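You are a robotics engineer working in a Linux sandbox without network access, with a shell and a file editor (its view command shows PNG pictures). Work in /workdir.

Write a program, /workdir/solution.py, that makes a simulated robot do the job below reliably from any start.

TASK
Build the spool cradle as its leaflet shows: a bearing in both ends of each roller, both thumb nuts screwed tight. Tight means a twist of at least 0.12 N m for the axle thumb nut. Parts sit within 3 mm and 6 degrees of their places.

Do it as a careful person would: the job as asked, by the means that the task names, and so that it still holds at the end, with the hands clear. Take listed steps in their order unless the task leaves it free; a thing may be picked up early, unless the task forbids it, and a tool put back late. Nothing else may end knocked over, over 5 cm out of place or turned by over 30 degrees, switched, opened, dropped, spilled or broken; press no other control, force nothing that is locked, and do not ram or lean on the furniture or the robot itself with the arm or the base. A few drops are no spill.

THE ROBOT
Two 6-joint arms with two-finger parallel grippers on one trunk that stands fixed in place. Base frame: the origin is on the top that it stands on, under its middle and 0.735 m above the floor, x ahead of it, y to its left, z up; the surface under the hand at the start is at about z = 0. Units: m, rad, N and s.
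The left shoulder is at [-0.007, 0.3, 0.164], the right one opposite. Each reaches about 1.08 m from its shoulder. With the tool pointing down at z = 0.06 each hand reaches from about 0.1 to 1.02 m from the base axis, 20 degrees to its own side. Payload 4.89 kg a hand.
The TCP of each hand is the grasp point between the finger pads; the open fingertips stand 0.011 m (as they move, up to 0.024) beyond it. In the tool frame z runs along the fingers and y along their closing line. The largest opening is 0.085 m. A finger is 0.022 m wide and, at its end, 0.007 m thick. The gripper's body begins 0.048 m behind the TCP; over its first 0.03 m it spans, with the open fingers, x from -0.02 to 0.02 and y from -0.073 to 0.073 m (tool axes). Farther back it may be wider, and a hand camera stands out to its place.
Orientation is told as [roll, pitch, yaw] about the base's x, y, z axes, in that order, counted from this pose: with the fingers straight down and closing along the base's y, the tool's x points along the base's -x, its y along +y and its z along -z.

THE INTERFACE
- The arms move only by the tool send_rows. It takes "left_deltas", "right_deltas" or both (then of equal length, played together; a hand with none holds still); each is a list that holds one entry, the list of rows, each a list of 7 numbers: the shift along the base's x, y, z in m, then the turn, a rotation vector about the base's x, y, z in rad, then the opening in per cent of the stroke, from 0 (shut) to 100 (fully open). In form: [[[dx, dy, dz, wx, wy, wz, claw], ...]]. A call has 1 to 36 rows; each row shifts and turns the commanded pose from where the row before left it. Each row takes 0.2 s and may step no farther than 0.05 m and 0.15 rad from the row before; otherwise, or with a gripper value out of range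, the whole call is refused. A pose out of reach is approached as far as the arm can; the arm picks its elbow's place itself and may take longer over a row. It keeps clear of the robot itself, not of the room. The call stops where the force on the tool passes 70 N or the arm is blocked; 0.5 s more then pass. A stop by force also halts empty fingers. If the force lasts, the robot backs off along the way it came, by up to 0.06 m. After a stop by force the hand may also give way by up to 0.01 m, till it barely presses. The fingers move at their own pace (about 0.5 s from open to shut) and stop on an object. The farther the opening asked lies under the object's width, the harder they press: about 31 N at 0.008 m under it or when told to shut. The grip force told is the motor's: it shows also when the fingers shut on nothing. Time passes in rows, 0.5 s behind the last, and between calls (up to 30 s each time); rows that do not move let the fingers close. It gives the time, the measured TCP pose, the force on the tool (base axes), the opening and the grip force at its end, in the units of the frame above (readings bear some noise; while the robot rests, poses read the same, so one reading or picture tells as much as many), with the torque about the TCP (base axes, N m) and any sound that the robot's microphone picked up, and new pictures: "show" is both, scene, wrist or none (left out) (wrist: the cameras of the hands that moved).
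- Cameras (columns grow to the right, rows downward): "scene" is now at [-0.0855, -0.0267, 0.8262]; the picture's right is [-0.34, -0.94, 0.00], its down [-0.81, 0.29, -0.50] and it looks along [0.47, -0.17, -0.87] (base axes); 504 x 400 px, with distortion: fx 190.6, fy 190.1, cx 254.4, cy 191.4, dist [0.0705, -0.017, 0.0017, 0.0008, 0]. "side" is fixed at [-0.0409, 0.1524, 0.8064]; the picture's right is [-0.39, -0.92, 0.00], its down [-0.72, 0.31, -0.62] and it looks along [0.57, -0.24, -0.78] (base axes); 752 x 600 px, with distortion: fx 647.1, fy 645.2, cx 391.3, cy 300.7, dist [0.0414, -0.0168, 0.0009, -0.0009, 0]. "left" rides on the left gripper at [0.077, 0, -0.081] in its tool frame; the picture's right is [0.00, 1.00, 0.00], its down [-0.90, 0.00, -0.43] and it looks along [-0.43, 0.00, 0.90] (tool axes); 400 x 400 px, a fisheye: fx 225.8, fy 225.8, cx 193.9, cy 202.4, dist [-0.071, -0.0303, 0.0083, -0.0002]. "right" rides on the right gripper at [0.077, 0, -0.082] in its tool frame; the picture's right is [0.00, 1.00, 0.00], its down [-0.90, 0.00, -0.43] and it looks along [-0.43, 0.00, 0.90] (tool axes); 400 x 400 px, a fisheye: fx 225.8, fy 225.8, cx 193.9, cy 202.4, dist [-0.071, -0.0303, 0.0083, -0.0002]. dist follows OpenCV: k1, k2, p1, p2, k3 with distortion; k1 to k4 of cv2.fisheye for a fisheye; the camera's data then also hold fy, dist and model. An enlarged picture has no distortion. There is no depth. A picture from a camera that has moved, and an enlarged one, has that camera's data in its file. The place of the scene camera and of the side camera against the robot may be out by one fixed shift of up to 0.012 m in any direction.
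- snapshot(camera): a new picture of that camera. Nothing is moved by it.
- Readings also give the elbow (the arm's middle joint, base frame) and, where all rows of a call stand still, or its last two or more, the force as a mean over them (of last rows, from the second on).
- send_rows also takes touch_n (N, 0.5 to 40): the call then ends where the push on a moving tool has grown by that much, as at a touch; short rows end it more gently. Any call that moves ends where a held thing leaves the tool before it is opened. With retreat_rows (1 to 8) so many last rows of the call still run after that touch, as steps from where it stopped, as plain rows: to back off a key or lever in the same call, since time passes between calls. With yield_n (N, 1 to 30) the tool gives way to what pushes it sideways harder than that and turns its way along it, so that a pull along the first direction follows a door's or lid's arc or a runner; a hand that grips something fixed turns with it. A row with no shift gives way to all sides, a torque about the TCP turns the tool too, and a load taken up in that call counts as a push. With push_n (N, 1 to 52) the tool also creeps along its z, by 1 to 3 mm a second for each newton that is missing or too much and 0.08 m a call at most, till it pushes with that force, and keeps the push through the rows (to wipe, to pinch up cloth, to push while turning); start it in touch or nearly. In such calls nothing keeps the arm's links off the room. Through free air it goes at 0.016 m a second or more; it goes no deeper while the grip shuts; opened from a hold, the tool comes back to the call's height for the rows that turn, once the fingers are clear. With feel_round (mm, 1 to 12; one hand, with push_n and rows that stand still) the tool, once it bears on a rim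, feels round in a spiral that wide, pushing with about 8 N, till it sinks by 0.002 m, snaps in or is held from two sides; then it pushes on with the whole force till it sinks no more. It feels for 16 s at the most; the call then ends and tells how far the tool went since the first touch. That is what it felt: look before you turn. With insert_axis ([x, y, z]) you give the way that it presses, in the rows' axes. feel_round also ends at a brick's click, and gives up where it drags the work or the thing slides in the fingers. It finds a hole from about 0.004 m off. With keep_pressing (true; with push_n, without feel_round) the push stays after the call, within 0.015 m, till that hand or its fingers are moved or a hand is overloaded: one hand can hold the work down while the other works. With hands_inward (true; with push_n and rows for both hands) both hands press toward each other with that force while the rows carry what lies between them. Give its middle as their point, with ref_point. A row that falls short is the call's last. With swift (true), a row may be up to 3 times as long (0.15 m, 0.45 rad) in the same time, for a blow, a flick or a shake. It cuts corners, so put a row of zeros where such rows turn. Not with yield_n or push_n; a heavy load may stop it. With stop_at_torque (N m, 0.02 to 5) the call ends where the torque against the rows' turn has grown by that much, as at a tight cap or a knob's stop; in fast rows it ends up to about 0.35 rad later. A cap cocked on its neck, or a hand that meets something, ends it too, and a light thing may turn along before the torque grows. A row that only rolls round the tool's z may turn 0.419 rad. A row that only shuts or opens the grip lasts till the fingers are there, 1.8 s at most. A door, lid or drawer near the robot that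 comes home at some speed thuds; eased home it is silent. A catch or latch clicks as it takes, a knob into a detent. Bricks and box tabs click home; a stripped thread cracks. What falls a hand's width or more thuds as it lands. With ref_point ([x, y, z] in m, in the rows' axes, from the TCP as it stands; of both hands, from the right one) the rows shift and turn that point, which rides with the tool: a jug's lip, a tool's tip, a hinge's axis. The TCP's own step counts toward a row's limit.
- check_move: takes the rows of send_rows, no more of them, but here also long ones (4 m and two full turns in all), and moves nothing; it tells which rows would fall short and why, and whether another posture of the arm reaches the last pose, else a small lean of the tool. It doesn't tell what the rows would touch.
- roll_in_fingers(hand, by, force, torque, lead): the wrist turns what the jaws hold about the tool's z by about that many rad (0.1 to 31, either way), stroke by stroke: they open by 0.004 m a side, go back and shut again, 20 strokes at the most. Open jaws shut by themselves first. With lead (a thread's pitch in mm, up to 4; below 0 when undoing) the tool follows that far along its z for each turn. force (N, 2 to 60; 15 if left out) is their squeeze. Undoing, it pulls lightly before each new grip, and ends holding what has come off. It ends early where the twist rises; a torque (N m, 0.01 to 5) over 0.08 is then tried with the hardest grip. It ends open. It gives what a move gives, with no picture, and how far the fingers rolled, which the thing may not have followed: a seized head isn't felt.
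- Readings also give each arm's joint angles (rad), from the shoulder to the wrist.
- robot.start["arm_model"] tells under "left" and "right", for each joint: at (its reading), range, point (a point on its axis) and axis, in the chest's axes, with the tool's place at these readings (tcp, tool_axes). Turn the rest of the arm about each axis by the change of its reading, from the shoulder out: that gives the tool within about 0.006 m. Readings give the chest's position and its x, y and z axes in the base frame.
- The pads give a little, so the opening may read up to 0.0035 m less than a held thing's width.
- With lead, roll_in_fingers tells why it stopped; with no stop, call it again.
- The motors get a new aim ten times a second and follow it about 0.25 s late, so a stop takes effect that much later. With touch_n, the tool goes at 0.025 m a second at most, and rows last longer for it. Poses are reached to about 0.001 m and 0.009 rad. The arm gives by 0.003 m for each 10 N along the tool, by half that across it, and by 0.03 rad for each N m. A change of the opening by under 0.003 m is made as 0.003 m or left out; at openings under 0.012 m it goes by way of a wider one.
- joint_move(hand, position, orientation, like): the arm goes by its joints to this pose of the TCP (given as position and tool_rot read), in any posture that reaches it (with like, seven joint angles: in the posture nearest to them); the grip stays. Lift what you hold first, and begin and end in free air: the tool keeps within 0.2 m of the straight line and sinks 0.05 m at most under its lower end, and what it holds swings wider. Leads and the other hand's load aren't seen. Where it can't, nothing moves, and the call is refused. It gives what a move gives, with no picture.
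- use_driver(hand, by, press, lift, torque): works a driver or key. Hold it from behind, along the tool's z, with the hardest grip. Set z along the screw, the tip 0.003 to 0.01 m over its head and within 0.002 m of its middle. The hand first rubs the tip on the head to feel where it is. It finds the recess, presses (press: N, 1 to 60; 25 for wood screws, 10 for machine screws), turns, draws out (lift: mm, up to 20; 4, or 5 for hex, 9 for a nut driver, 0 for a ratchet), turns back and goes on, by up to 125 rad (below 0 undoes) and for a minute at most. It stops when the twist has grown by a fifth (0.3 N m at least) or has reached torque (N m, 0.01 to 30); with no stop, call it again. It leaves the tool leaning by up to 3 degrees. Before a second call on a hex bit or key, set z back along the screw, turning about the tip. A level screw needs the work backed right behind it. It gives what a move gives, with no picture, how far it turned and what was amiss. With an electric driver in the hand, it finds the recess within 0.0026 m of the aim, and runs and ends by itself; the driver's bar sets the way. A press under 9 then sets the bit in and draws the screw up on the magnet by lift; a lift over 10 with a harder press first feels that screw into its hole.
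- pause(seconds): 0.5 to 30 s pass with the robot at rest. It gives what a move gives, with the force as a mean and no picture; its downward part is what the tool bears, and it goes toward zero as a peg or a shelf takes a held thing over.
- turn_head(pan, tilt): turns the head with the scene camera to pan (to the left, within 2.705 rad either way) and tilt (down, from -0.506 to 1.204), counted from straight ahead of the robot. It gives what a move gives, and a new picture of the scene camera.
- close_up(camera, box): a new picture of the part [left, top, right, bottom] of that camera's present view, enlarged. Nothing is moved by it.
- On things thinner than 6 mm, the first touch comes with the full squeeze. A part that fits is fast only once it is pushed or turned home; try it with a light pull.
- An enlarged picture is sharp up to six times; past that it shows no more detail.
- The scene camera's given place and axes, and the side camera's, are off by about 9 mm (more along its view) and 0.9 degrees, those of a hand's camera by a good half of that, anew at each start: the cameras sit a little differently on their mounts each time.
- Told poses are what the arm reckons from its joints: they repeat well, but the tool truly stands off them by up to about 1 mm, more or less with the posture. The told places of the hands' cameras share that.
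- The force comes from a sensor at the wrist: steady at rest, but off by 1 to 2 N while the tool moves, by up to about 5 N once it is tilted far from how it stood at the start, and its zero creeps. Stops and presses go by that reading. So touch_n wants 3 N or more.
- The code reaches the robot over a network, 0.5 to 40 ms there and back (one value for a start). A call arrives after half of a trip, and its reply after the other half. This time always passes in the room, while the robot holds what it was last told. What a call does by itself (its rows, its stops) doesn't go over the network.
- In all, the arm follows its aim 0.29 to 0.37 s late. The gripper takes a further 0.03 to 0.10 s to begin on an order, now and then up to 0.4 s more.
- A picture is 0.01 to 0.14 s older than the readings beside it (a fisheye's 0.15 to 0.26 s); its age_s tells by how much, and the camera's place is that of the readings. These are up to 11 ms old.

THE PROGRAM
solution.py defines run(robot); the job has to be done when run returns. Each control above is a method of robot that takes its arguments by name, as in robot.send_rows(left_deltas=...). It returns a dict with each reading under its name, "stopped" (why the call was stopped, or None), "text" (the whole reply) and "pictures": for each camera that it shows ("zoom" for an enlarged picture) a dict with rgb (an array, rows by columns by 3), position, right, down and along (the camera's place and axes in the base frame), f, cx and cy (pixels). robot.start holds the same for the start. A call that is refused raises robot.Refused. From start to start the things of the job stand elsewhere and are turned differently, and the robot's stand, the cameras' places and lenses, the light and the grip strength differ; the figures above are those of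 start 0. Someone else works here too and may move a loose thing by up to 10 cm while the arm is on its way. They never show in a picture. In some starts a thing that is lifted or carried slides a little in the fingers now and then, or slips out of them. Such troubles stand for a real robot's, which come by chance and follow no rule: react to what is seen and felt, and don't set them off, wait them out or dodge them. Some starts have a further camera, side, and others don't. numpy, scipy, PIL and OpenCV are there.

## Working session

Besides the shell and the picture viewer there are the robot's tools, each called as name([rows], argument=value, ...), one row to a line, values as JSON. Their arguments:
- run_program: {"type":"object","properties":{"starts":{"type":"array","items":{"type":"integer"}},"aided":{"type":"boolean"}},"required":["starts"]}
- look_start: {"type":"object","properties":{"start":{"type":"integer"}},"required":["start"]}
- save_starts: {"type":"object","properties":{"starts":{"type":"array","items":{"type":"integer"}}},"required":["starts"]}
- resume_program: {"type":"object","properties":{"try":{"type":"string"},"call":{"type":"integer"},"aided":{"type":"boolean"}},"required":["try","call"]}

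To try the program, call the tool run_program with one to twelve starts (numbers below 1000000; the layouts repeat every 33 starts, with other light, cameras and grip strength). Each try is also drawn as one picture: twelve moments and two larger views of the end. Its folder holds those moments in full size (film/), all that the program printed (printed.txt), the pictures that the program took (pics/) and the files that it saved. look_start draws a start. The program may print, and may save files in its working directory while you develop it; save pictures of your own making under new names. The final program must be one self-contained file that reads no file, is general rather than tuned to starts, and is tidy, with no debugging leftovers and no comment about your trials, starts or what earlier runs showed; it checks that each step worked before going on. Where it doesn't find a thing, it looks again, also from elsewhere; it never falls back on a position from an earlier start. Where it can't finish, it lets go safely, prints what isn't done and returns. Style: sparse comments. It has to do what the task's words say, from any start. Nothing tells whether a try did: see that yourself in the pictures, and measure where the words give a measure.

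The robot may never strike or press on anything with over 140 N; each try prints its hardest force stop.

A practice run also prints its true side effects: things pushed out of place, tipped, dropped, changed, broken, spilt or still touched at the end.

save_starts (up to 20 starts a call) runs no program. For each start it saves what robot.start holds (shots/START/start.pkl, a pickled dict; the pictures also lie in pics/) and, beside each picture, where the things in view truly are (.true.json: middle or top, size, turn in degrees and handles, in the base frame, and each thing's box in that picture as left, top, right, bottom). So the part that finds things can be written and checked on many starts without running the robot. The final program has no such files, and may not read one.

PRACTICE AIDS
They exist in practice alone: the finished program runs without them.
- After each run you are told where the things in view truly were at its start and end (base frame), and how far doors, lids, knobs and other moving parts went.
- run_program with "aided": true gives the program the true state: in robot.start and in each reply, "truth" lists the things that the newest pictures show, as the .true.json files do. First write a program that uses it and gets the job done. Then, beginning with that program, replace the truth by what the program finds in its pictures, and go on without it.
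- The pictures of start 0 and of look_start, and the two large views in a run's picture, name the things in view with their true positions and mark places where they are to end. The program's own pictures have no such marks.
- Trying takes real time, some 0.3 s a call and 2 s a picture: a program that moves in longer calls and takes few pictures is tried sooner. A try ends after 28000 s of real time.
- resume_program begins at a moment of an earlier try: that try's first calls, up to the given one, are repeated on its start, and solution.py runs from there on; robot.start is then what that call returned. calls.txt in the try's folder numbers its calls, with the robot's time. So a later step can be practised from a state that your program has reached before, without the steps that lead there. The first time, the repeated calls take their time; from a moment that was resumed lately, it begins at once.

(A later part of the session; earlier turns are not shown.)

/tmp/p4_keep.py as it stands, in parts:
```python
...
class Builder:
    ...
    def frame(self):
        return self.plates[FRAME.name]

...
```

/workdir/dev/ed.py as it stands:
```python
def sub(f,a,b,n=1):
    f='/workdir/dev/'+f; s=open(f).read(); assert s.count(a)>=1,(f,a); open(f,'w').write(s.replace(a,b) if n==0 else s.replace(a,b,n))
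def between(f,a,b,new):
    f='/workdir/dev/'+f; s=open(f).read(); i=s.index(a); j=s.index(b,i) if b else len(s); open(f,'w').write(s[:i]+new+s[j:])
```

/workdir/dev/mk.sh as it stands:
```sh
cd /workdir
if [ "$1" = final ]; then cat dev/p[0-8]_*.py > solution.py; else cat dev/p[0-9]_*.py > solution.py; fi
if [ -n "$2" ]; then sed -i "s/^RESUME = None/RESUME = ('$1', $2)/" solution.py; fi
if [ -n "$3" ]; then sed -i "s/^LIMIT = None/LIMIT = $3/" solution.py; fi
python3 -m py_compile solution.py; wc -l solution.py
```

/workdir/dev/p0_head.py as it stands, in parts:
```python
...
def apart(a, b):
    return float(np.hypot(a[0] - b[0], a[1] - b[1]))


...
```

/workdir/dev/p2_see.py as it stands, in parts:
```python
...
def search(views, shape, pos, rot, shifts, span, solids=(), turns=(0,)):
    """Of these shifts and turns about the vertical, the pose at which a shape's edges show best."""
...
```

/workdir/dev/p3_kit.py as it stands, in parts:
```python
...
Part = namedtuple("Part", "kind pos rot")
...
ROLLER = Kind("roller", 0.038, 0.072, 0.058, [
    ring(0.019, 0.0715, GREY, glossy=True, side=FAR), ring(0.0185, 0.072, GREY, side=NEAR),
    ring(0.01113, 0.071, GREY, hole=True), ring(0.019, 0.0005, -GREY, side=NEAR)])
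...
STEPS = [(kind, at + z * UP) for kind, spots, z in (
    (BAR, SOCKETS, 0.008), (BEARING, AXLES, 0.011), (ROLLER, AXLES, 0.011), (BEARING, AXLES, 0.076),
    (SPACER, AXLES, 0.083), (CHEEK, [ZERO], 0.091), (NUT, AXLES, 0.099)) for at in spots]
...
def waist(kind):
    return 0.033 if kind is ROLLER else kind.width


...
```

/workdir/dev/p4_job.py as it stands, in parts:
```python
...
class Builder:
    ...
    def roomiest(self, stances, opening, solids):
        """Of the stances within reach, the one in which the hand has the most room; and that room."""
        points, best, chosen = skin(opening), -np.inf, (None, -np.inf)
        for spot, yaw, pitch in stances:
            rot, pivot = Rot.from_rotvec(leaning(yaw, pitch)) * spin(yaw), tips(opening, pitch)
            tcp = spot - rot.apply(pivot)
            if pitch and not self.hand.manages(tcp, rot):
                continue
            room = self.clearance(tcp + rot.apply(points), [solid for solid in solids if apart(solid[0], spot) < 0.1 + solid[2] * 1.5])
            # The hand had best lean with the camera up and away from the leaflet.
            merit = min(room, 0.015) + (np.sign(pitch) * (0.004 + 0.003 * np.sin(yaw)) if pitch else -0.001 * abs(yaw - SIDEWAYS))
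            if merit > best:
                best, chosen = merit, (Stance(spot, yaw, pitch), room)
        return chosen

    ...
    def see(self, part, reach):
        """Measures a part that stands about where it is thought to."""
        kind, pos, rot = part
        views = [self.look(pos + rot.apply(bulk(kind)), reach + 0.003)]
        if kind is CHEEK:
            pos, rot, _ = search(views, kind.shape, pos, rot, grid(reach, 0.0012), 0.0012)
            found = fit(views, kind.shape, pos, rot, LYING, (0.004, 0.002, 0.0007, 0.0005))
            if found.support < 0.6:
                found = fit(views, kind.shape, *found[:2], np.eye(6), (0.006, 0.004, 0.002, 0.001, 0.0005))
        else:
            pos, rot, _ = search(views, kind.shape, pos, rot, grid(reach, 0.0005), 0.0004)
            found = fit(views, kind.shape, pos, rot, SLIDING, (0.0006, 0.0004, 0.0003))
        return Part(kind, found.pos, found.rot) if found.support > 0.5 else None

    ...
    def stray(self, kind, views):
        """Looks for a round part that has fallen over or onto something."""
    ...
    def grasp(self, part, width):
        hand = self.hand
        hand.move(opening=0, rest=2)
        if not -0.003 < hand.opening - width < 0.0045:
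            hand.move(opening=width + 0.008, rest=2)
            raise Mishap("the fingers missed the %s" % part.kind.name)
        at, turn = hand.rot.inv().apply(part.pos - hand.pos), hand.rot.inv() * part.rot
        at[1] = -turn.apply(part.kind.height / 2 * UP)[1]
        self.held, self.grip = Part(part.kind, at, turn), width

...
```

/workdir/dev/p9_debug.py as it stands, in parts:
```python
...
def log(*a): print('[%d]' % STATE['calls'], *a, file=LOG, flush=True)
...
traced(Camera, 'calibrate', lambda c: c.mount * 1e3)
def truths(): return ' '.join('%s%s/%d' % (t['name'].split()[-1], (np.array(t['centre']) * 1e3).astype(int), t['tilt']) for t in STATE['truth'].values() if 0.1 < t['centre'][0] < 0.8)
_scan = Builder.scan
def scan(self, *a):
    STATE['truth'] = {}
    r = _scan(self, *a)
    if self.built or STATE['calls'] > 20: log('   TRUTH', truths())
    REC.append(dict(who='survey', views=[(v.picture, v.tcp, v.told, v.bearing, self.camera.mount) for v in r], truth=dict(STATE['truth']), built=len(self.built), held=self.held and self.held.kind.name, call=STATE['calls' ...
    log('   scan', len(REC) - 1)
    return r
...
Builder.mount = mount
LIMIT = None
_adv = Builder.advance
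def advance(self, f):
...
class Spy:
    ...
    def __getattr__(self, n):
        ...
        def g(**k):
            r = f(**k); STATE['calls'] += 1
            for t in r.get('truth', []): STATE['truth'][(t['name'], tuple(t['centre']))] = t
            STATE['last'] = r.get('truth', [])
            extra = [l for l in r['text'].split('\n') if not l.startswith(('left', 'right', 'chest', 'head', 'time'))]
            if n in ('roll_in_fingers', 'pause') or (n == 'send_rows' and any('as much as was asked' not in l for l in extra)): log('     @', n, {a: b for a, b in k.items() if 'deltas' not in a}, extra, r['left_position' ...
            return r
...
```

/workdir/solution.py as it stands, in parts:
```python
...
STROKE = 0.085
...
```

```bash
cd /workdir; grep "fit [0-9]* see " runs/035_start36/log.txt | cut -c1-120; python3 - <<'EOF'
import re,glob,collections,numpy as np
S=collections.defaultdict(list)
for f in glob.glob('/workdir/runs/031_*/log.txt')+glob.glob('/workdir/runs/028_*/log.txt'):
    k=None;n=0
    for l in open(f):
        m=re.search(r'>> mount ([a-z ]+) \[',l)
        if m: k=m.group(1);n=0
        m=re.search(r'fit \d+ see moved.*support ([\d.]+)',l)
        if m: S[k,min(n,1)].append(float(m.group(1))); n+=1
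for k in sorted(S): print(k,len(S[k]),np.sort(S[k])[:14],np.median(S[k]))
EOF
```

```text
[101]      fit 0 see moved [0.1 0.2 0. ] [0. 0. 0.] support 0.22 
[117]      fit 2 see moved [0.2 0.2 0. ] [0. 0. 0.] support 0.52 
[119]      fit 3 see moved [0.1 0.  0. ] [0. 0. 0.] support 0.34 
[121]      fit 4 see moved [ 0.1 -0.2  0. ] [0. 0. 0.] support 0.29 
[137]      fit 6 see moved [ 0.2 -0.   0. ] [0. 0. 0.] support 0.48 
[139]      fit 7 see moved [0.1 0.1 0. ] [0. 0. 0.] support 0.23 
[141]      fit 8 see moved [0.1 0.5 0. ] [0. 0. 0.] support 0.45 
[171]      fit 10 see moved [-0.1 -0.1  0. ] [0. 0. 0.] support 1.00 
[173]      fit 11 see moved [ 0.  -0.2  0. ] [0. 0. 0.] support 0.51 
[175]      fit 12 see moved [0.1 0.3 0. ] [0. 0. 0.] support 0.28 
[177]      fit 13 see moved [-0.2  0.   0. ] [0. 0. 0.] support 1.00 
[180]      fit 14 see moved [ 0.2 -0.   0. ] [0. 0. 0.] support 1.00 
('bearing', 0) 70 [1. 1. 1. 1. 1. 1. 1. 1. 1. 1. 1. 1. 1. 1.] 1.0
('bearing', 1) 70 [1. 1. 1. 1. 1. 1. 1. 1. 1. 1. 1. 1. 1. 1.] 1.0
('brace bar', 0) 46 [0.22 0.23 0.25 0.32 0.33 0.34 0.71 0.72 0.75 0.75 0.78 0.8  0.8  0.8 ] 0.855
('brace bar', 1) 48 [0.22 0.23 0.29 0.49 0.49 0.52 0.52 0.52 0.8  0.81 0.82 0.83 0.84 0.85] 0.9
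('cheek', 0) 20 [0.93 0.98 0.99 0.99 1.   1.   1.   1.   1.   1.   1.   1.   1.   1.  ] 1.0
('cheek', 1) 19 [0.89 0.91 0.93 0.94 0.94 0.96 0.96 0.97 0.97 0.98 0.99 0.99 0.99 1.  ] 0.98
('roller', 0) 45 [0.   0.   0.   0.06 0.1  0.1  0.72 0.77 0.78 0.8  0.81 0.82 0.82 0.84] 0.9
('roller', 1) 42 [0.   0.   0.   0.   0.   0.   0.71 0.73 0.79 0.79 0.8  0.81 0.81 0.81] 0.84
('spacer', 0) 36 [0.95 0.98 0.99 1.   1.   1.   1.   1.   1.   1.   1.   1.   1.   1.  ] 1.0
('spacer', 1) 36 [0.42 0.86 0.88 0.89 0.9  0.92 0.92 0.93 0.94 0.94 0.94 0.94 0.94 0.94] 0.94
('thumb nut', 0) 33 [1. 1. 1. 1. 1. 1. 1. 1. 1. 1. 1. 1. 1. 1.] 1.0
('thumb nut', 1) 137 [0.   0.62 0.65 0.88 0.92 0.92 0.94 0.94 0.94 0.96 0.96 0.96 0.98 0.98] 1.0
```

```bash
cd /workdir/dev; python3 - <<'EOF'
import sys; sys.path.insert(0,'/workdir/dev')
from ed import *
sub('p4_job.py',"return Part(kind, found.pos, found.rot) if found.support > 0.5 else None","return Part(kind, found.pos, found.rot) if found.support > 0.6 else None")
EOF
cat > lg.sh <<'EOF'
# condensed log
grep -v "^\[[0-9]*\]        m \|fit [0-9]\|  scan \|roomiest\|settle\|see_frame" /workdir/runs/$1/log.txt | sed 's/lean\[-*0\. *-*0\.\] //g; s/ aim \[[^]]*\]//' | cut -c1-${2:-170}
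EOF
sh mk.sh 031_start44 239 6
```

```text
1417 solution.py
```

resume_program(try="031_start44", call=239, aided=true)

```text
start 44: the program ran to its end; ended at 516 s after 80 calls; force stops 0; side effects: none; picture: runs/036_start44/film.png
truly, at the start (base frame, m): cradle frame middle [0.386, -0.152, 0.055], turned 54.0 degrees; sealed roller bearing middle [0.688, -0.136, 0.015], turned 164.0 degrees; sealed roller bearing middle [0.648, -0.124, 0.015], turned 164.0 degrees; sealed roller bearing middle [0.677, -0.176, 0.015], turned 164.0 degrees; sealed roller bearing middle [0.636, -0.165, 0.015], turned 164.0 degrees; flanged roller middle [0.266, 0.05, 0.036], turned -143.0 degrees; axle spacer middle [0.265, -0.038, 0.004], turned 92.0 degrees; brace bar middle [0.661, -0.23, 0.051], turned 164.0 degrees; flanged roller middle [0.238, -0.168, 0.036], turned -113.0 degrees; axle spacer middle [0.246, -0.112, 0.004], turned 46.0 degrees; brace bar middle [0.621, -0.218, 0.051], turned 164.0 degrees; cradle cheek middle [0.385, 0.045, 0.004], turned 11.0 degrees; axle thumb nut middle [0.518, -0.154, 0.007], turned -97.0 degrees; axle thumb nut middle [0.161, -0.04, 0.007], turned -51.0 degrees; bearing rack middle [0.654, -0.177, 0.011], turned 164.0 degrees; square fan middle [0.85, -0.245, 0.005], turned 175.0 degrees
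truly, at the end (base frame, m): cradle frame middle [0.388, -0.152, 0.055], turned 54.0 degrees; sealed roller bearing middle [0.688, -0.136, 0.015], turned 164.0 degrees; sealed roller bearing middle [0.648, -0.124, 0.015], turned 164.0 degrees; sealed roller bearing middle [0.354, -0.182, 0.015], turned 153.0 degrees; sealed roller bearing middle [0.406, -0.111, 0.015], turned 139.0 degrees; flanged roller middle [0.353, -0.182, 0.047], turned 117.0 degrees; axle spacer middle [0.265, -0.038, 0.004], turned 92.0 degrees; brace bar middle [0.391, -0.173, 0.054], turned 135.0 degrees; flanged roller middle [0.222, -0.164, 0.019], turned -94.0 degrees; axle spacer middle [0.246, -0.112, 0.004], turned 46.0 degrees; brace bar middle [0.409, -0.149, 0.054], turned 81.0 degrees; cradle cheek middle [0.385, 0.045, 0.004], turned 11.0 degrees; axle thumb nut middle [0.518, -0.154, 0.007], turned -97.0 degrees; axle thumb nut middle [0.161, -0.04, 0.007], turned -51.0 degrees; spool cradle leaflet middle [0.372, -0.415, 0.133], turned -171.0 degrees; bearing rack middle [0.654, -0.177, 0.011], turned 164.0 degrees
```

```bash
cd /workdir; sh dev/lg.sh $(ls runs | tail -1) | head -70
```

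```text
[239] >> mount roller [-44.  10.  11.]
[244] !! no roller is to be seen pos [ 242.8 -163.9  149.9] F [-0.6 -0.3 -0.4] open 50.4 
[244] >> recover roller [-44.  10.  11.] 1
[258]    TRUTH frame[ 388 -152   55]/0 bearing[ 688 -136   15]/0 bearing[ 648 -124   15]/0 bearing[ 354 -182   15]/1 bearing[ 406 -111   15]/0 roller[ 406 -111   47]/0 sp
[258]    survey [6] -> [6] (frame [ 386. -152.    0.] yaw51.0)(rack [ 650. -176.    0.] yaw162.0)thumb nut[159. -38.] thumb nut[ 518. -154.] roller[ 243. -163.] spacer[ 2
[262]    muster roller [-44.  10.  11.] -> False 
[265]    see_stray roller [ 222. -154.    0.] -> [(roller [ 221.  -164.1    0. ] 3.0400), 0.8047] 
[267]    see_stray roller [422. -98.   8.] -> [(roller [ 407.4 -112.6    8. ] None), 0.9384] 
[269]    see_stray roller [ 384. -116.    8.] -> [(roller [ 403.6 -110.1    8. ] None), 0.7997] 
[271]    see_stray roller [ 636. -210.    5.] -> [(roller [ 635. -211.    5.] 2.8500), 0.3914] 
[271]    stray roller [6] -> (roller [ 407.4 -112.6    8. ] None) 
[271] >> retrieve (roller [ 407.4 -112.6    8. ] None)
[273]    lower 0.0660 5 [  0.    0.  -22.3] -> 0.0663 pos [ 408.1 -113.1   88.6] F [-0.9 -0.2 -0.6] open 50.4 
[274]    grasp (roller [ 407.4 -112.6    8. ] yaw0.0) 0.0380 -> None open 37.7
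[274] >> put_down
[279]    lower 0.0300 4 [ -0.8   0.  -44.8] -> 0.0331 pos [540.7 -41.1  77.9] F [-0.3 -0.5  0.1] open 37.7 stopped in row
[295]    TRUTH frame[ 388 -152   55]/0 bearing[ 688 -136   15]/0 bearing[ 648 -124   15]/0 bearing[ 354 -182   15]/1 bearing[ 406 -111   15]/0 roller[540 -39  36]/0 space
[295]    survey [6] -> [6] (frame [ 386. -152.    0.] yaw54.0)(rack [ 650. -176.    0.] yaw165.0)thumb nut[ 518. -154.] thumb nut[159. -38.] roller[537. -39.] roller[ 243
[299]    muster roller [-44.  10.  11.] -> True 
[299] >> mount roller [-44.  10.  11.]
[303]    lower 0.0580 5 [  0.    0.  -22.3] -> 0.0582 pos [540.7 -38.8  80.5] F [-0.1 -0.6 -0.2] open 50.4 
[308]    grasp (roller [539.8 -38.5   0. ] yaw0.0) 0.0380 -> None open 37.7
[313]    see_held -> None (roller [ -0.4  -0.  -81. ] yaw90.5) open 37.7
[315]    lower 0.0070 8 [ -0.4  -0.  -81. ] -> 0.0104 pos [ 352.9 -182.4   91.4] F [-1.2  0.6  6.8] open 37.7 
[318] LIMIT 'limit' 
[319] END frame[ 388 -152   55]/0 bearing[ 688 -136   15]/0 bearing[ 648 -124   15]/0 bearing[ 354 -182   15]/0 bearing[ 406 -111   15]/0 roller[ 353 -182   47]/0 spacer[
```

```bash
cd /workdir/dev; python3 - <<'EOF'
import sys; sys.path.insert(0,'/workdir/dev')
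from ed import *
sub('p4_job.py',"""            if merit > best:
                best, found = merit, stray""","""            known = any(apart(centre, stray.spot) < radius and top > floor + 0.006 for centre, radius, top in solids)
            if merit > best and not known:
                best, found = merit, stray""")
EOF
sh mk.sh 031_start44 239 6
```

```text
1418 solution.py
```

resume_program(try="031_start44", call=239, aided=true)

```text
start 44: the program ran to its end; ended at 517 s after 79 calls; force stops 0; side effects: none; picture: runs/037_start44/film.png
truly, at the start (base frame, m): cradle frame middle [0.386, -0.152, 0.055], turned 54.0 degrees; sealed roller bearing middle [0.688, -0.136, 0.015], turned 164.0 degrees; sealed roller bearing middle [0.648, -0.124, 0.015], turned 164.0 degrees; sealed roller bearing middle [0.677, -0.176, 0.015], turned 164.0 degrees; sealed roller bearing middle [0.636, -0.165, 0.015], turned 164.0 degrees; flanged roller middle [0.266, 0.05, 0.036], turned -143.0 degrees; axle spacer middle [0.265, -0.038, 0.004], turned 92.0 degrees; brace bar middle [0.661, -0.23, 0.051], turned 164.0 degrees; flanged roller middle [0.238, -0.168, 0.036], turned -113.0 degrees; axle spacer middle [0.246, -0.112, 0.004], turned 46.0 degrees; brace bar middle [0.621, -0.218, 0.051], turned 164.0 degrees; cradle cheek middle [0.385, 0.045, 0.004], turned 11.0 degrees; axle thumb nut middle [0.518, -0.154, 0.007], turned -97.0 degrees; axle thumb nut middle [0.161, -0.04, 0.007], turned -51.0 degrees; bearing rack middle [0.654, -0.177, 0.011], turned 164.0 degrees; square fan middle [0.85, -0.245, 0.005], turned 175.0 degrees
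truly, at the end (base frame, m): cradle frame middle [0.388, -0.153, 0.055], turned 53.0 degrees; sealed roller bearing middle [0.688, -0.136, 0.015], turned 164.0 degrees; sealed roller bearing middle [0.648, -0.124, 0.015], turned 164.0 degrees; sealed roller bearing middle [0.354, -0.182, 0.015], turned 153.0 degrees; flanged roller middle [0.406, -0.111, 0.047], turned -146.0 degrees; axle spacer middle [0.265, -0.038, 0.004], turned 92.0 degrees; brace bar middle [0.391, -0.173, 0.054], turned 135.0 degrees; flanged roller middle [0.354, -0.182, 0.047], turned 128.0 degrees; axle spacer middle [0.246, -0.112, 0.004], turned 46.0 degrees; brace bar middle [0.409, -0.149, 0.054], turned 81.0 degrees; cradle cheek middle [0.385, 0.045, 0.004], turned 11.0 degrees; axle thumb nut middle [0.518, -0.154, 0.007], turned -97.0 degrees; axle thumb nut middle [0.161, -0.04, 0.007], turned -51.0 degrees; spool cradle leaflet middle [0.372, -0.415, 0.133], turned -171.0 degrees; bearing rack middle [0.654, -0.177, 0.011], turned 164.0 degrees; green grease pot middle [0.055, 0.085, 0.03], turned 90.0 degrees
```

```bash
cd /workdir; sh dev/lg.sh $(ls runs | tail -1) | head -70
```

```text
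[239] >> mount roller [-44.  10.  11.]
[244] !! no roller is to be seen pos [ 243.2 -164.4  149.8] F [-0.4 -0.4 -0.6] open 50.4 
[244] >> recover roller [-44.  10.  11.] 1
[258]    TRUTH frame[ 388 -152   55]/0 bearing[ 688 -136   15]/0 bearing[ 648 -124   15]/0 bearing[ 354 -182   15]/1 roller[ 406 -111   47]/0 spacer[265 -38   4]/0 bar[ 3
[258]    survey [6] -> [6] (frame [ 388. -152.    0.] yaw54.0)(rack [ 650. -174.    0.] yaw165.0)thumb nut[160. -39.] thumb nut[ 518. -154.] roller[ 243. -164.] spacer[ 2
[262]    muster roller [-44.  10.  11.] -> False 
[265]    see_stray roller [ 220. -154.    0.] -> [(roller [ 223.6 -164.1    0. ] 3.0400), 0.8073] 
[267]    see_stray roller [416. -92.   8.] -> [(roller [ 408.2 -111.2    8. ] None), 0.9269] 
[269]    see_stray roller [ 402. -132.    0.] -> [(roller [ 410.2 -112.4    0. ] None), 0.7028] 
[271]    see_stray roller [ 638. -210.    5.] -> [(roller [ 641.6 -220.1    5. ] None), 0.3880] 
[271]    stray roller [6] -> (roller [ 223.6 -164.1    0. ] 3.0400) 
[271] >> retrieve (roller [ 223.6 -164.1    0. ] 3.0400)
[274]    lower 0.0100 5 [ 10.    0.  -22.9] -> 0.0146 pos [ 225.9 -164.    37.8] F [-0.3  0.5 -0.7] open 45.5 stopped in row
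[276]    grasp (roller [ 187.8 -160.4   19. ] lean[ 9.1 89.5] yaw-5.8) 0.0330 -> None open 30.7
[276] >> put_down
[281]    lower 0.0301 4 [ 12.5   0.  -15.7] -> 0.0374 pos [540.5 -20.   39.8] F [-2.5 -2.8 -1.6] open 30.7 stopped in row
[297]    TRUTH 
[297]    survey [6] -> [6] (frame [ 388. -152.    0.] yaw51.0)(rack [ 650. -176.    0.] yaw162.0)thumb nut[ 518. -154.] thumb nut[160. -39.] roller[538. -40.] spacer[ 245
[299]    muster roller [-44.  10.  11.] -> True 
[299] >> mount roller [-44.  10.  11.]
[303]    lower 0.0580 5 [  0.    0.  -22.3] -> 0.0577 pos [539.8 -40.5  80. ] F [-0.4 -0.4 -0.1] open 49.9 
[306]    grasp (roller [539.9 -40.6   0. ] yaw0.0) 0.0380 -> None open 36.4
[311]    see_held -> None (roller [  0.   -0.  -80.2] yaw90.7) open 36.4
[314]    lower 0.0070 8 [  0.   -0.  -80.2] -> 0.0109 pos [ 355.1 -182.2   91.1] F [-0.4 -0.4  0.7] open 36.4 stopped in row
[317] LIMIT 'limit' 
[318] END frame[ 388 -153   55]/0 bearing[ 688 -136   15]/0 bearing[ 648 -124   15]/0 bearing[ 354 -182   15]/0 roller[ 406 -111   47]/0 spacer[265 -38   4]/0 bar[ 391 -1
```

```bash
cd /workdir/dev; grep -n "TRUTH" ../runs/037_start44/log.txt | cut -c1-80; python3 - <<'EOF'
import sys; sys.path.insert(0,'/workdir/dev')
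from ed import *
sub('p3_kit.py',"return 0.033 if kind is ROLLER","return 0.032 if kind is ROLLER")
sub('p4_job.py',"if not -0.003 < hand.opening - width < 0.0045:","if not -0.0036 < hand.opening - width < 0.0045:")
sub('p9_debug.py',"            r = f(**k); STATE['calls'] += 1\n","""            b = STATE.get('builder')
            if INJECT and n == 'send_rows' and b and b.held and b.begun is None and 'touch_n' not in k and len(b.built) not in STATE.setdefault('dropped', {}):
                rng = STATE.setdefault('rng', np.random.default_rng(int(b.frame.pos[0] * 1e6)))
                left = STATE.setdefault('fuse%d' % len(b.built), [int(rng.integers(1, 22)) if rng.random() < INJECT else 10 ** 6])
                rows = k['left_deltas'][0]
                if left[0] < len(rows):
                    cut = [list(x) for x in rows[:left[0] + 2]]
                    for x in cut[left[0]:]: x[6] = 100 * (b.grip + 0.008) / STROKE
                    cut = cut + [[0] * 6 + [cut[-1][6]]] * 1
                    f(left_deltas=[cut[:36]]); r = f(left_deltas=[[[0.0] * 7] * 2]); STATE['calls'] += 2
                    STATE['dropped'][len(b.built)] = 1
                    log('## DROP', b.held.kind.name, np.array(r['left_position']) * 1e3, 'open', r['left_opening'])
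                    r['stopped'] = 'injected'
                    return r
                left[0] -= len(rows)
            r = f(**k); STATE['calls'] += 1
""")
sub('p9_debug.py',"LIMIT = None\n","INJECT = 0\nLIMIT = None\n")
sub('mk.sh',"python3 -m py","if [ -n \"$INJECT\" ]; then sed -i \"s/^INJECT = 0/INJECT = $INJECT/\" solution.py; fi\npython3 -m py")
sub('p9_debug.py',"def truths(): return","def truths(kind=''): return")
sub('p9_debug.py',"if 0.1 < t['centre'][0] < 0.8)\n","if kind in t['name'] and (kind or 0.1 < t['centre'][0] < 0.8) and (not kind or 'rack' not in t['name']))\n")
sub('p9_debug.py',"log('   TRUTH', truths())","log('   TRUTH', truths(STEPS[len(self.built)][0].name), '|', truths())")
EOF
INJECT=1 sh mk.sh
```

```text
8:[258]    TRUTH frame[ 388 -152   55]/0 bearing[ 688 -136   15]/0 bearing[ 648 
31:[297]    TRUTH 
1434 solution.py
```

run_program(starts=[2,3,5,7], aided=true)

```text
start 2: the program ran to its end; ended at 459 s after 257 calls; force stops 0; side effects: none; picture: runs/038_start2/film.png
truly, at the start (base frame, m): cradle frame middle [0.449, -0.113, 0.055], turned 10.0 degrees; sealed roller bearing middle [0.633, -0.066, 0.015], turned 162.0 degrees; sealed roller bearing middle [0.593, -0.053, 0.015], turned 162.0 degrees; sealed roller bearing middle [0.62, -0.106, 0.015], turned 162.0 degrees; sealed roller bearing middle [0.58, -0.093, 0.015], turned 162.0 degrees; flanged roller middle [0.174, -0.041, 0.036], turned 10.0 degrees; axle spacer middle [0.529, 0.042, 0.004], turned -58.0 degrees; brace bar middle [0.603, -0.159, 0.051], turned 162.0 degrees; flanged roller middle [0.309, -0.113, 0.036], turned -123.0 degrees; axle spacer middle [0.306, -0.182, 0.004], turned -169.0 degrees; brace bar middle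 [0.563, -0.147, 0.051], turned 162.0 degrees; cradle cheek middle [0.422, 0.009, 0.004], turned -73.0 degrees; axle thumb nut middle [0.318, -0.025, 0.007], turned -89.0 degrees; axle thumb nut middle [0.339, 0.025, 0.007], turned -11.0 degrees; spool cradle leaflet middle [0.522, -0.384, 0.133], turned -164.0 degrees; square fan middle [0.85, -0.245, 0.005], turned 175.0 degrees
truly, at the end (base frame, m): cradle frame middle [0.449, -0.113, 0.055], turned 10.0 degrees; sealed roller bearing middle [0.633, -0.066, 0.015], turned 162.0 degrees; sealed roller bearing middle [0.593, -0.053, 0.015], turned 162.0 degrees; sealed roller bearing middle [0.62, -0.106, 0.015], turned 162.0 degrees; sealed roller bearing middle [0.58, -0.093, 0.015], turned 162.0 degrees; flanged roller middle [0.174, -0.041, 0.036], turned 10.0 degrees; axle spacer middle [0.529, 0.042, 0.004], turned -58.0 degrees; brace bar middle [0.466, -0.125, 0.054], turned 113.0 degrees; flanged roller middle [0.309, -0.113, 0.036], turned -123.0 degrees; axle spacer middle [0.306, -0.182, 0.004], turned -169.0 degrees; brace bar middle [0.524, -0.169, 0.006], turned 177.0 degrees; cradle cheek middle [0.422, 0.009, 0.004], turned -73.0 degrees; axle thumb nut middle [0.318, -0.025, 0.007], turned -89.0 degrees; axle thumb nut middle [0.339, 0.025, 0.007], turned -11.0 degrees; bearing rack middle [0.598, -0.106, 0.011], turned 163.0 degrees; spool cradle leaflet middle [0.522, -0.384, 0.133], turned -164.0 degrees
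Stopped: no brace bar is to be seen
Not fitted: brace bar, bearing, bearing, roller, roller, bearing, bearing, spacer, spacer, cheek, thumb nut, thumb nut

start 3: the program ran to its end; ended at 2038 s after 1265 calls; force stops 1, the hardest at 84 N; side effects: none; picture: runs/038_start3/film.png
truly, at the start (base frame, m): cradle frame middle [0.48, -0.164, 0.055], turned -20.0 degrees; sealed roller bearing middle [0.678, 0.017, 0.015], turned 164.0 degrees; sealed roller bearing middle [0.637, 0.029, 0.015], turned 164.0 degrees; sealed roller bearing middle [0.666, -0.023, 0.015], turned 164.0 degrees; sealed roller bearing middle [0.625, -0.012, 0.015], turned 164.0 degrees; flanged roller middle [0.274, 0.006, 0.036], turned 23.0 degrees; axle spacer middle [0.271, -0.099, 0.004], turned 144.0 degrees; brace bar middle [0.65, -0.077, 0.051], turned 164.0 degrees; flanged roller middle [0.291, -0.2, 0.036], turned -150.0 degrees; axle spacer middle [0.349, -0.114, 0.004], turned 60.0 degrees; brace bar middle [0.61, -0.065, 0.051], turned 164.0 degrees; cradle cheek middle [0.482, 0.008, 0.004], turned 1.0 degrees; axle thumb nut middle [0.415, -0.074, 0.007], turned 85.0 degrees; axle thumb nut middle [0.159, 0.006, 0.007], turned 30.0 degrees; spool cradle leaflet middle [0.498, -0.403, 0.133], turned 172.0 degrees; bearing rack middle [0.644, -0.024, 0.011], turned 164.0 degrees
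truly, at the end (base frame, m): cradle frame middle [0.484, -0.165, 0.055], turned -20.0 degrees; sealed roller bearing middle [0.446, -0.14, 0.015], turned 169.0 degrees; sealed roller bearing middle [0.58, -0.212, 0.004], turned 68.0 degrees; sealed roller bearing middle [0.529, -0.17, 0.015], turned 179.0 degrees; sealed roller bearing middle [0.529, -0.17, 0.08], turned 119.0 degrees; flanged roller middle [0.529, -0.17, 0.047], turned -33.0 degrees; axle spacer middle [0.271, -0.099, 0.004], turned 144.0 degrees; brace bar middle [0.465, -0.174, 0.054], turned -121.0 degrees; flanged roller middle [0.447, -0.141, 0.047], turned -57.0 degrees; axle spacer middle [0.349, -0.114, 0.004], turned 60.0 degrees; brace bar middle [0.493, -0.184, 0.054], turned -150.0 degrees; cradle cheek middle [0.482, 0.008, 0.004], turned 1.0 degrees; axle thumb nut middle [0.415, -0.074, 0.007], turned 85.0 degrees; axle thumb nut middle [0.159, 0.006, 0.007], turned 30.0 degrees; green grease pot middle [0.055, 0.085, 0.03], turned 90.0 degrees; yellow glue stick middle [0.0, 0.125, 0.044], turned 90.0 degrees
Stopped: the fingers missed the bearing
Not fitted: bearing, spacer, spacer, cheek, thumb nut, thumb nut

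start 5: the program ran to its end; ended at 453 s after 282 calls; force stops 0; side effects: none; picture: runs/038_start5/film.png
truly, at the start (base frame, m): cradle frame middle [0.326, -0.176, 0.055], turned 170.0 degrees; sealed roller bearing middle [0.646, 0.008, 0.015], turned 152.0 degrees; sealed roller bearing middle [0.609, 0.028, 0.015], turned 152.0 degrees; sealed roller bearing middle [0.627, -0.029, 0.015], turned 152.0 degrees; sealed roller bearing middle [0.59, -0.009, 0.015], turned 152.0 degrees; flanged roller middle [0.511, -0.191, 0.036], turned 161.0 degrees; axle spacer middle [0.265, 0.054, 0.004], turned 109.0 degrees; brace bar middle [0.601, -0.078, 0.051], turned 152.0 degrees; flanged roller middle [0.251, -0.094, 0.036], turned 35.0 degrees; axle spacer middle [0.166, 0.035, 0.004], turned -111.0 degrees; brace bar middle [0.563, -0.059, 0.051], turned 152.0 degrees; cradle cheek middle [0.42, -0.005, 0.004], turned 21.0 degrees; axle thumb nut middle [0.247, -0.005, 0.007], turned 15.0 degrees; axle thumb nut middle [0.176, -0.1, 0.007], turned -13.0 degrees; spool cradle leaflet middle [0.427, -0.42, 0.133], turned 164.0 degrees; bearing rack middle [0.605, -0.025, 0.011], turned 152.0 degrees
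truly, at the end (base frame, m): cradle frame middle [0.326, -0.176, 0.055], turned 170.0 degrees; sealed roller bearing middle [0.646, 0.008, 0.015], turned 152.0 degrees; sealed roller bearing middle [0.609, 0.028, 0.015], turned 152.0 degrees; sealed roller bearing middle [0.627, -0.029, 0.015], turned 152.0 degrees; sealed roller bearing middle [0.59, -0.009, 0.015], turned 152.0 degrees; flanged roller middle [0.511, -0.191, 0.036], turned 161.0 degrees; axle spacer middle [0.265, 0.054, 0.004], turned 109.0 degrees; brace bar middle [0.379, -0.14, 0.012], turned 158.0 degrees; flanged roller middle [0.251, -0.094, 0.036], turned 35.0 degrees; axle spacer middle [0.166, 0.035, 0.004], turned -111.0 degrees; brace bar middle [0.314, -0.159, 0.054], turned 98.0 degrees; cradle cheek middle [0.42, -0.005, 0.004], turned 21.0 degrees; axle thumb nut middle [0.247, -0.005, 0.007], turned 15.0 degrees; axle thumb nut middle [0.176, -0.1, 0.007], turned -13.0 degrees; bearing rack middle [0.605, -0.025, 0.011], turned 152.0 degrees; spool cradle leaflet middle [0.427, -0.42, 0.133], turned 164.0 degrees
Stopped: no brace bar is to be seen
Not fitted: brace bar, bearing, bearing, roller, roller, bearing, bearing, spacer, spacer, cheek, thumb nut, thumb nut

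start 7: the program ran to its end; ended at 909 s after 577 calls; force stops 0; side effects: none; picture: runs/038_start7/film.png
truly, at the start (base frame, m): cradle frame middle [0.421, -0.166, 0.055], turned 46.0 degrees; sealed roller bearing middle [0.655, 0.014, 0.015], turned -176.0 degrees; sealed roller bearing middle [0.613, 0.012, 0.015], turned -176.0 degrees; sealed roller bearing middle [0.658, -0.027, 0.015], turned -176.0 degrees; sealed roller bearing middle [0.616, -0.03, 0.015], turned -176.0 degrees; flanged roller middle [0.177, -0.176, 0.036], turned 151.0 degrees; axle spacer middle [0.274, -0.028, 0.004], turned -130.0 degrees; brace bar middle [0.662, -0.083, 0.051], turned -176.0 degrees; flanged roller middle [0.496, -0.054, 0.036], turned -115.0 degrees; axle spacer middle [0.341, 0.001, 0.004], turned 114.0 degrees; brace bar middle [0.62, -0.086, 0.051], turned -176.0 degrees; cradle cheek middle [0.504, 0.021, 0.004], turned -3.0 degrees; axle thumb nut middle [0.241, -0.164, 0.007], turned -163.0 degrees; axle thumb nut middle [0.345, -0.044, 0.007], turned -28.0 degrees; spool cradle leaflet middle [0.392, -0.406, 0.133], turned 163.0 degrees; bearing rack middle [0.637, -0.036, 0.011], turned -176.0 degrees
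truly, at the end (base frame, m): cradle frame middle [0.394, -0.144, 0.055], turned 40.0 degrees; sealed roller bearing middle [0.34, -0.099, 0.004], turned -68.0 degrees; sealed roller bearing middle [0.354, -0.165, 0.015], turned 164.0 degrees; sealed roller bearing middle [0.421, -0.108, 0.015], turned -138.0 degrees; sealed roller bearing middle [0.616, -0.03, 0.015], turned -175.0 degrees; flanged roller middle [0.371, -0.082, 0.022], turned -154.0 degrees; axle spacer middle [0.274, -0.028, 0.004], turned -130.0 degrees; brace bar middle [0.392, -0.165, 0.054], turned 132.0 degrees; flanged roller middle [0.421, -0.108, 0.047], turned -106.0 degrees; axle spacer middle [0.341, 0.001, 0.004], turned 114.0 degrees; brace bar middle [0.415, -0.146, 0.054], turned 61.0 degrees; cradle cheek middle [0.504, 0.021, 0.004], turned -3.0 degrees; axle thumb nut middle [0.241, -0.164, 0.007], turned -163.0 degrees; axle thumb nut middle [0.342, -0.039, 0.007], turned -30.0 degrees; bearing rack middle [0.637, -0.036, 0.011], turned -176.0 degrees; bed probe middle [0.826, -0.005, 0.01], turned -180.0 degrees
Stopped: no roller is to be seen
Not fitted: roller, bearing, bearing, spacer, spacer, cheek, thumb nut, thumb nut
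```

```bash
cd /workdir; for r in 2 5; do echo "== $r"; sh dev/lg.sh 038_start$r 130 | grep -v "survey\| lower \|grasp" | sed 's/ | .*//' | head -48; done
```

```text
== 2
[31]    calibrate [8] [[5], [5], [5]] [ 458. -112.    0.] yaw9.0 -> ([ 449.  -113.2    0. ] yaw10.0 0.9000) [  -7.1  -31.5 -108.5 
[31] >> mount brace bar [ 15. -15.   8.]
[41] ## DROP brace bar [ 449.8 -144.8  209.1] open 0.0
[41] !! the hand did not get through (injected) pos [ 449.8 -144.8  209.1] F [0.3 0.1 0.5] open 0.0 injected
[41] >> recover brace bar [ 15. -15.   8.] 1
[55]    TRUTH bar[ 603 -159   51]/0 bar[ 524 -169    6]/90
[61]    muster brace bar [ 15. -15.   8.] -> False 
[64]    see_stray brace bar [ 522. -172.    0.] -> [(brace bar [ 523.3 -170.     0. ] 1.5191), 0.6881] 
[64]    stray brace bar [6] -> None 
[64] >> mount brace bar [ 15. -15.   8.]
[76]    see_held -> None (brace bar [ -0.1   0.1 -80.5] lean[0.2 0.1] yaw95.7) open 11.7
[82] >> mount brace bar [-15. -15.   8.]
[82] !! no brace bar is to be seen pos [ 466.4 -125.3  151.8] F [-0.8 -0.1  0.7] open 20.5 
[82] >> recover brace bar [-15. -15.   8.] 1
[96]    TRUTH bar[ 466 -125   54]/0 bar[ 524 -169    6]/90
[102]    muster brace bar [-15. -15.   8.] -> False 
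[106]    see_stray brace bar [ 522. -170.    0.] -> [(brace bar [ 523.3 -169.4    0. ] 1.5191), 0.6913] 
[106]    stray brace bar [6] -> None 
[106] >> mount brace bar [-15. -15.   8.]
[106] !! no brace bar is to be seen pos [522.1 -93.2 152.8] F [-0.3 -0.1  0.5] open 60.5 
[106] >> recover brace bar [-15. -15.   8.] 2
[120]    TRUTH bar[ 466 -125   54]/0 bar[ 524 -169    6]/90
[126]    muster brace bar [-15. -15.   8.] -> False 
[130]    see_stray brace bar [ 522. -170.    0.] -> [(brace bar [ 523.3 -169.4    0. ] 1.5191), 0.6854] 
[130]    stray brace bar [6] -> None 
[130] >> mount brace bar [-15. -15.   8.]
[130] !! no brace bar is to be seen pos [522.1 -93.  153.3] F [-0.3 -0.7  0.7] open 60.5 
[130] >> recover brace bar [-15. -15.   8.] 3
[144]    TRUTH bar[ 466 -125   54]/0 bar[ 524 -169    6]/90
[150]    muster brace bar [-15. -15.   8.] -> False 
[154]    see_stray brace bar [ 522. -172.    0.] -> [(brace bar [ 523.3 -169.3    0. ] 1.5191), 0.6927] 
[154]    stray brace bar [6] -> None 
[154] >> mount brace bar [-15. -15.   8.]
[154] !! no brace bar is to be seen pos [522.  -94.4 152.5] F [-0.7 -0.4  0.6] open 60.5 
[154] >> recover brace bar [-15. -15.   8.] 4
[168]    TRUTH bar[ 466 -125   54]/0 bar[ 524 -169    6]/90
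[174]    muster brace bar [-15. -15.   8.] -> False 
[178]    see_stray brace bar [ 522. -170.    0.] -> [(brace bar [ 523.3 -169.4    0. ] 1.5191), 0.6960] 
[178]    stray brace bar [6] -> None 
[178] >> mount brace bar [-15. -15.   8.]
[178] !! no brace bar is to be seen pos [522.4 -93.1 153.2] F [-0.7 -0.6  0.7] open 60.5 
[178] >> recover brace bar [-15. -15.   8.] 5
[192]    TRUTH bar[ 466 -125   54]/0 bar[ 524 -169    6]/90
[198]    muster brace bar [-15. -15.   8.] -> False 
[202]    see_stray brace bar [ 522. -170.    0.] -> [(brace bar [ 523.3 -169.4    0. ] 1.5191), 0.7108] 
[204]    see_stray brace bar [422. -70.   0.] -> [(brace bar [429.8 -78.8   0. ] 0.2611), 0.2943] 
[204]    stray brace bar [6] -> None 
[204] >> mount brace bar [-15. -15.   8.]
== 5
[31]    calibrate [8] [[5], [5], [5]] [ 324. -170.    0.] yaw171.0 -> ([ 325.1 -176.7    0. ] yaw169.9 0.9206) [  0.4 -28.9 -94.4 
[31] >> mount brace bar [ 15. -15.   8.]
[40] ## DROP brace bar [562.5 -59.5 209.2] open 0.0
[40] !! the hand did not get through (injected) pos [562.5 -59.5 209.2] F [ 0.5 -0.3 -0.9] open 0.0 injected
[40] >> recover brace bar [ 15. -15.   8.] 1
[54]    TRUTH bar[601 -78  51]/0 bar[564 -58  51]/0
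[58]    muster brace bar [ 15. -15.   8.] -> True 
[58] >> mount brace bar [ 15. -15.   8.]
[67]      @ send_rows {} ['heard: thud', 'stopped in row 14 (left hand): the held thing left the tool; the commanded pose is now t
[67] !! the hand did not get through (stopped in row 14 (left hand): the held thing left the tool; the commanded pose is now the m
[67] >> recover brace bar [ 15. -15.   8.] 2
[81]    TRUTH bar[ 379 -140   12]/83 bar[564 -58  51]/0
[87]    muster brace bar [ 15. -15.   8.] -> False 
[90]    see_stray brace bar [ 376. -142.    0.] -> [(brace bar [ 377.3 -141.4    0. ] 0.9495), 0.6551] 
[90]    stray brace bar [6] -> None 
[90] >> mount brace bar [ 15. -15.   8.]
[102]    see_held -> None (brace bar [  0.2   0.  -80.9] lean[ 0.  -0.1] yaw90.8) open 12.0
[108] >> mount brace bar [-15. -15.   8.]
[108] !! no brace bar is to be seen pos [ 313.6 -158.8  151.6] F [ 0.3 -0.6 -0.7] open 20.4 
[108] >> recover brace bar [-15. -15.   8.] 1
[122]    TRUTH bar[ 379 -140   12]/83 bar[ 314 -159   54]/0
[128]    muster brace bar [-15. -15.   8.] -> False 
[131]    see_stray brace bar [ 378. -140.    0.] -> [(brace bar [ 377.8 -140.9    0. ] 0.9732), 0.6478] 
[133]    see_stray brace bar [ 324. -164.    8.] -> [(brace bar [ 332.5 -155.5    8. ] 2.9670), 0.4663] 
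[133]    stray brace bar [6] -> None 
[133] >> mount brace bar [-15. -15.   8.]
[133] !! no brace bar is to be seen pos [323.6 -87.3 152.9] F [ 0.2 -0.4 -1.2] open 60.5 
[133] >> recover brace bar [-15. -15.   8.] 2
[147]    TRUTH bar[ 379 -140   12]/83 bar[ 314 -159   54]/0
[153]    muster brace bar [-15. -15.   8.] -> False 
[156]    see_stray brace bar [ 378. -140.    0.] -> [(brace bar [ 377.8 -141.6    0. ] 0.9495), 0.6549] 
[158]    see_stray brace bar [ 322. -166.    8.] -> [(brace bar [ 327.6 -157.5    8. ] 0.2374), 0.3636] 
[158]    stray brace bar [6] -> None 
[158] >> mount brace bar [-15. -15.   8.]
[158] !! no brace bar is to be seen pos [322.8 -88.4 152.7] F [ 0.5 -0.7 -0.3] open 60.5 
[158] >> recover brace bar [-15. -15.   8.] 3
[172]    TRUTH bar[ 379 -140   12]/83 bar[ 314 -159   54]/0
[176]    muster brace bar [-15. -15.   8.] -> True 
[179]    see_stray brace bar [ 376. -142.    0.] -> [(brace bar [ 378.  -141.4    0. ] 0.9732), 0.6633] 
[181]    see_stray brace bar [ 322. -178.    8.] -> [(brace bar [ 317.5 -169.5    8. ] 0.1899), 0.3531] 
[181]    stray brace bar [6] -> None 
[181] >> mount brace bar [-15. -15.   8.]
[183] !! no brace bar is to be seen pos [563.3 -60.8 151.8] F [ 0.  -0.5 -1.2] open 24.5 
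[183] >> recover brace bar [-15. -15.   8.] 4
[197]    TRUTH bar[ 379 -140   12]/83 bar[ 314 -159   54]/0
[201]    muster brace bar [-15. -15.   8.] -> True 
[204]    see_stray brace bar [ 378. -142.    0.] -> [(brace bar [ 376.4 -142.9    0. ] 0.9732), 0.6606] 
[204]    stray brace bar [6] -> None 
```

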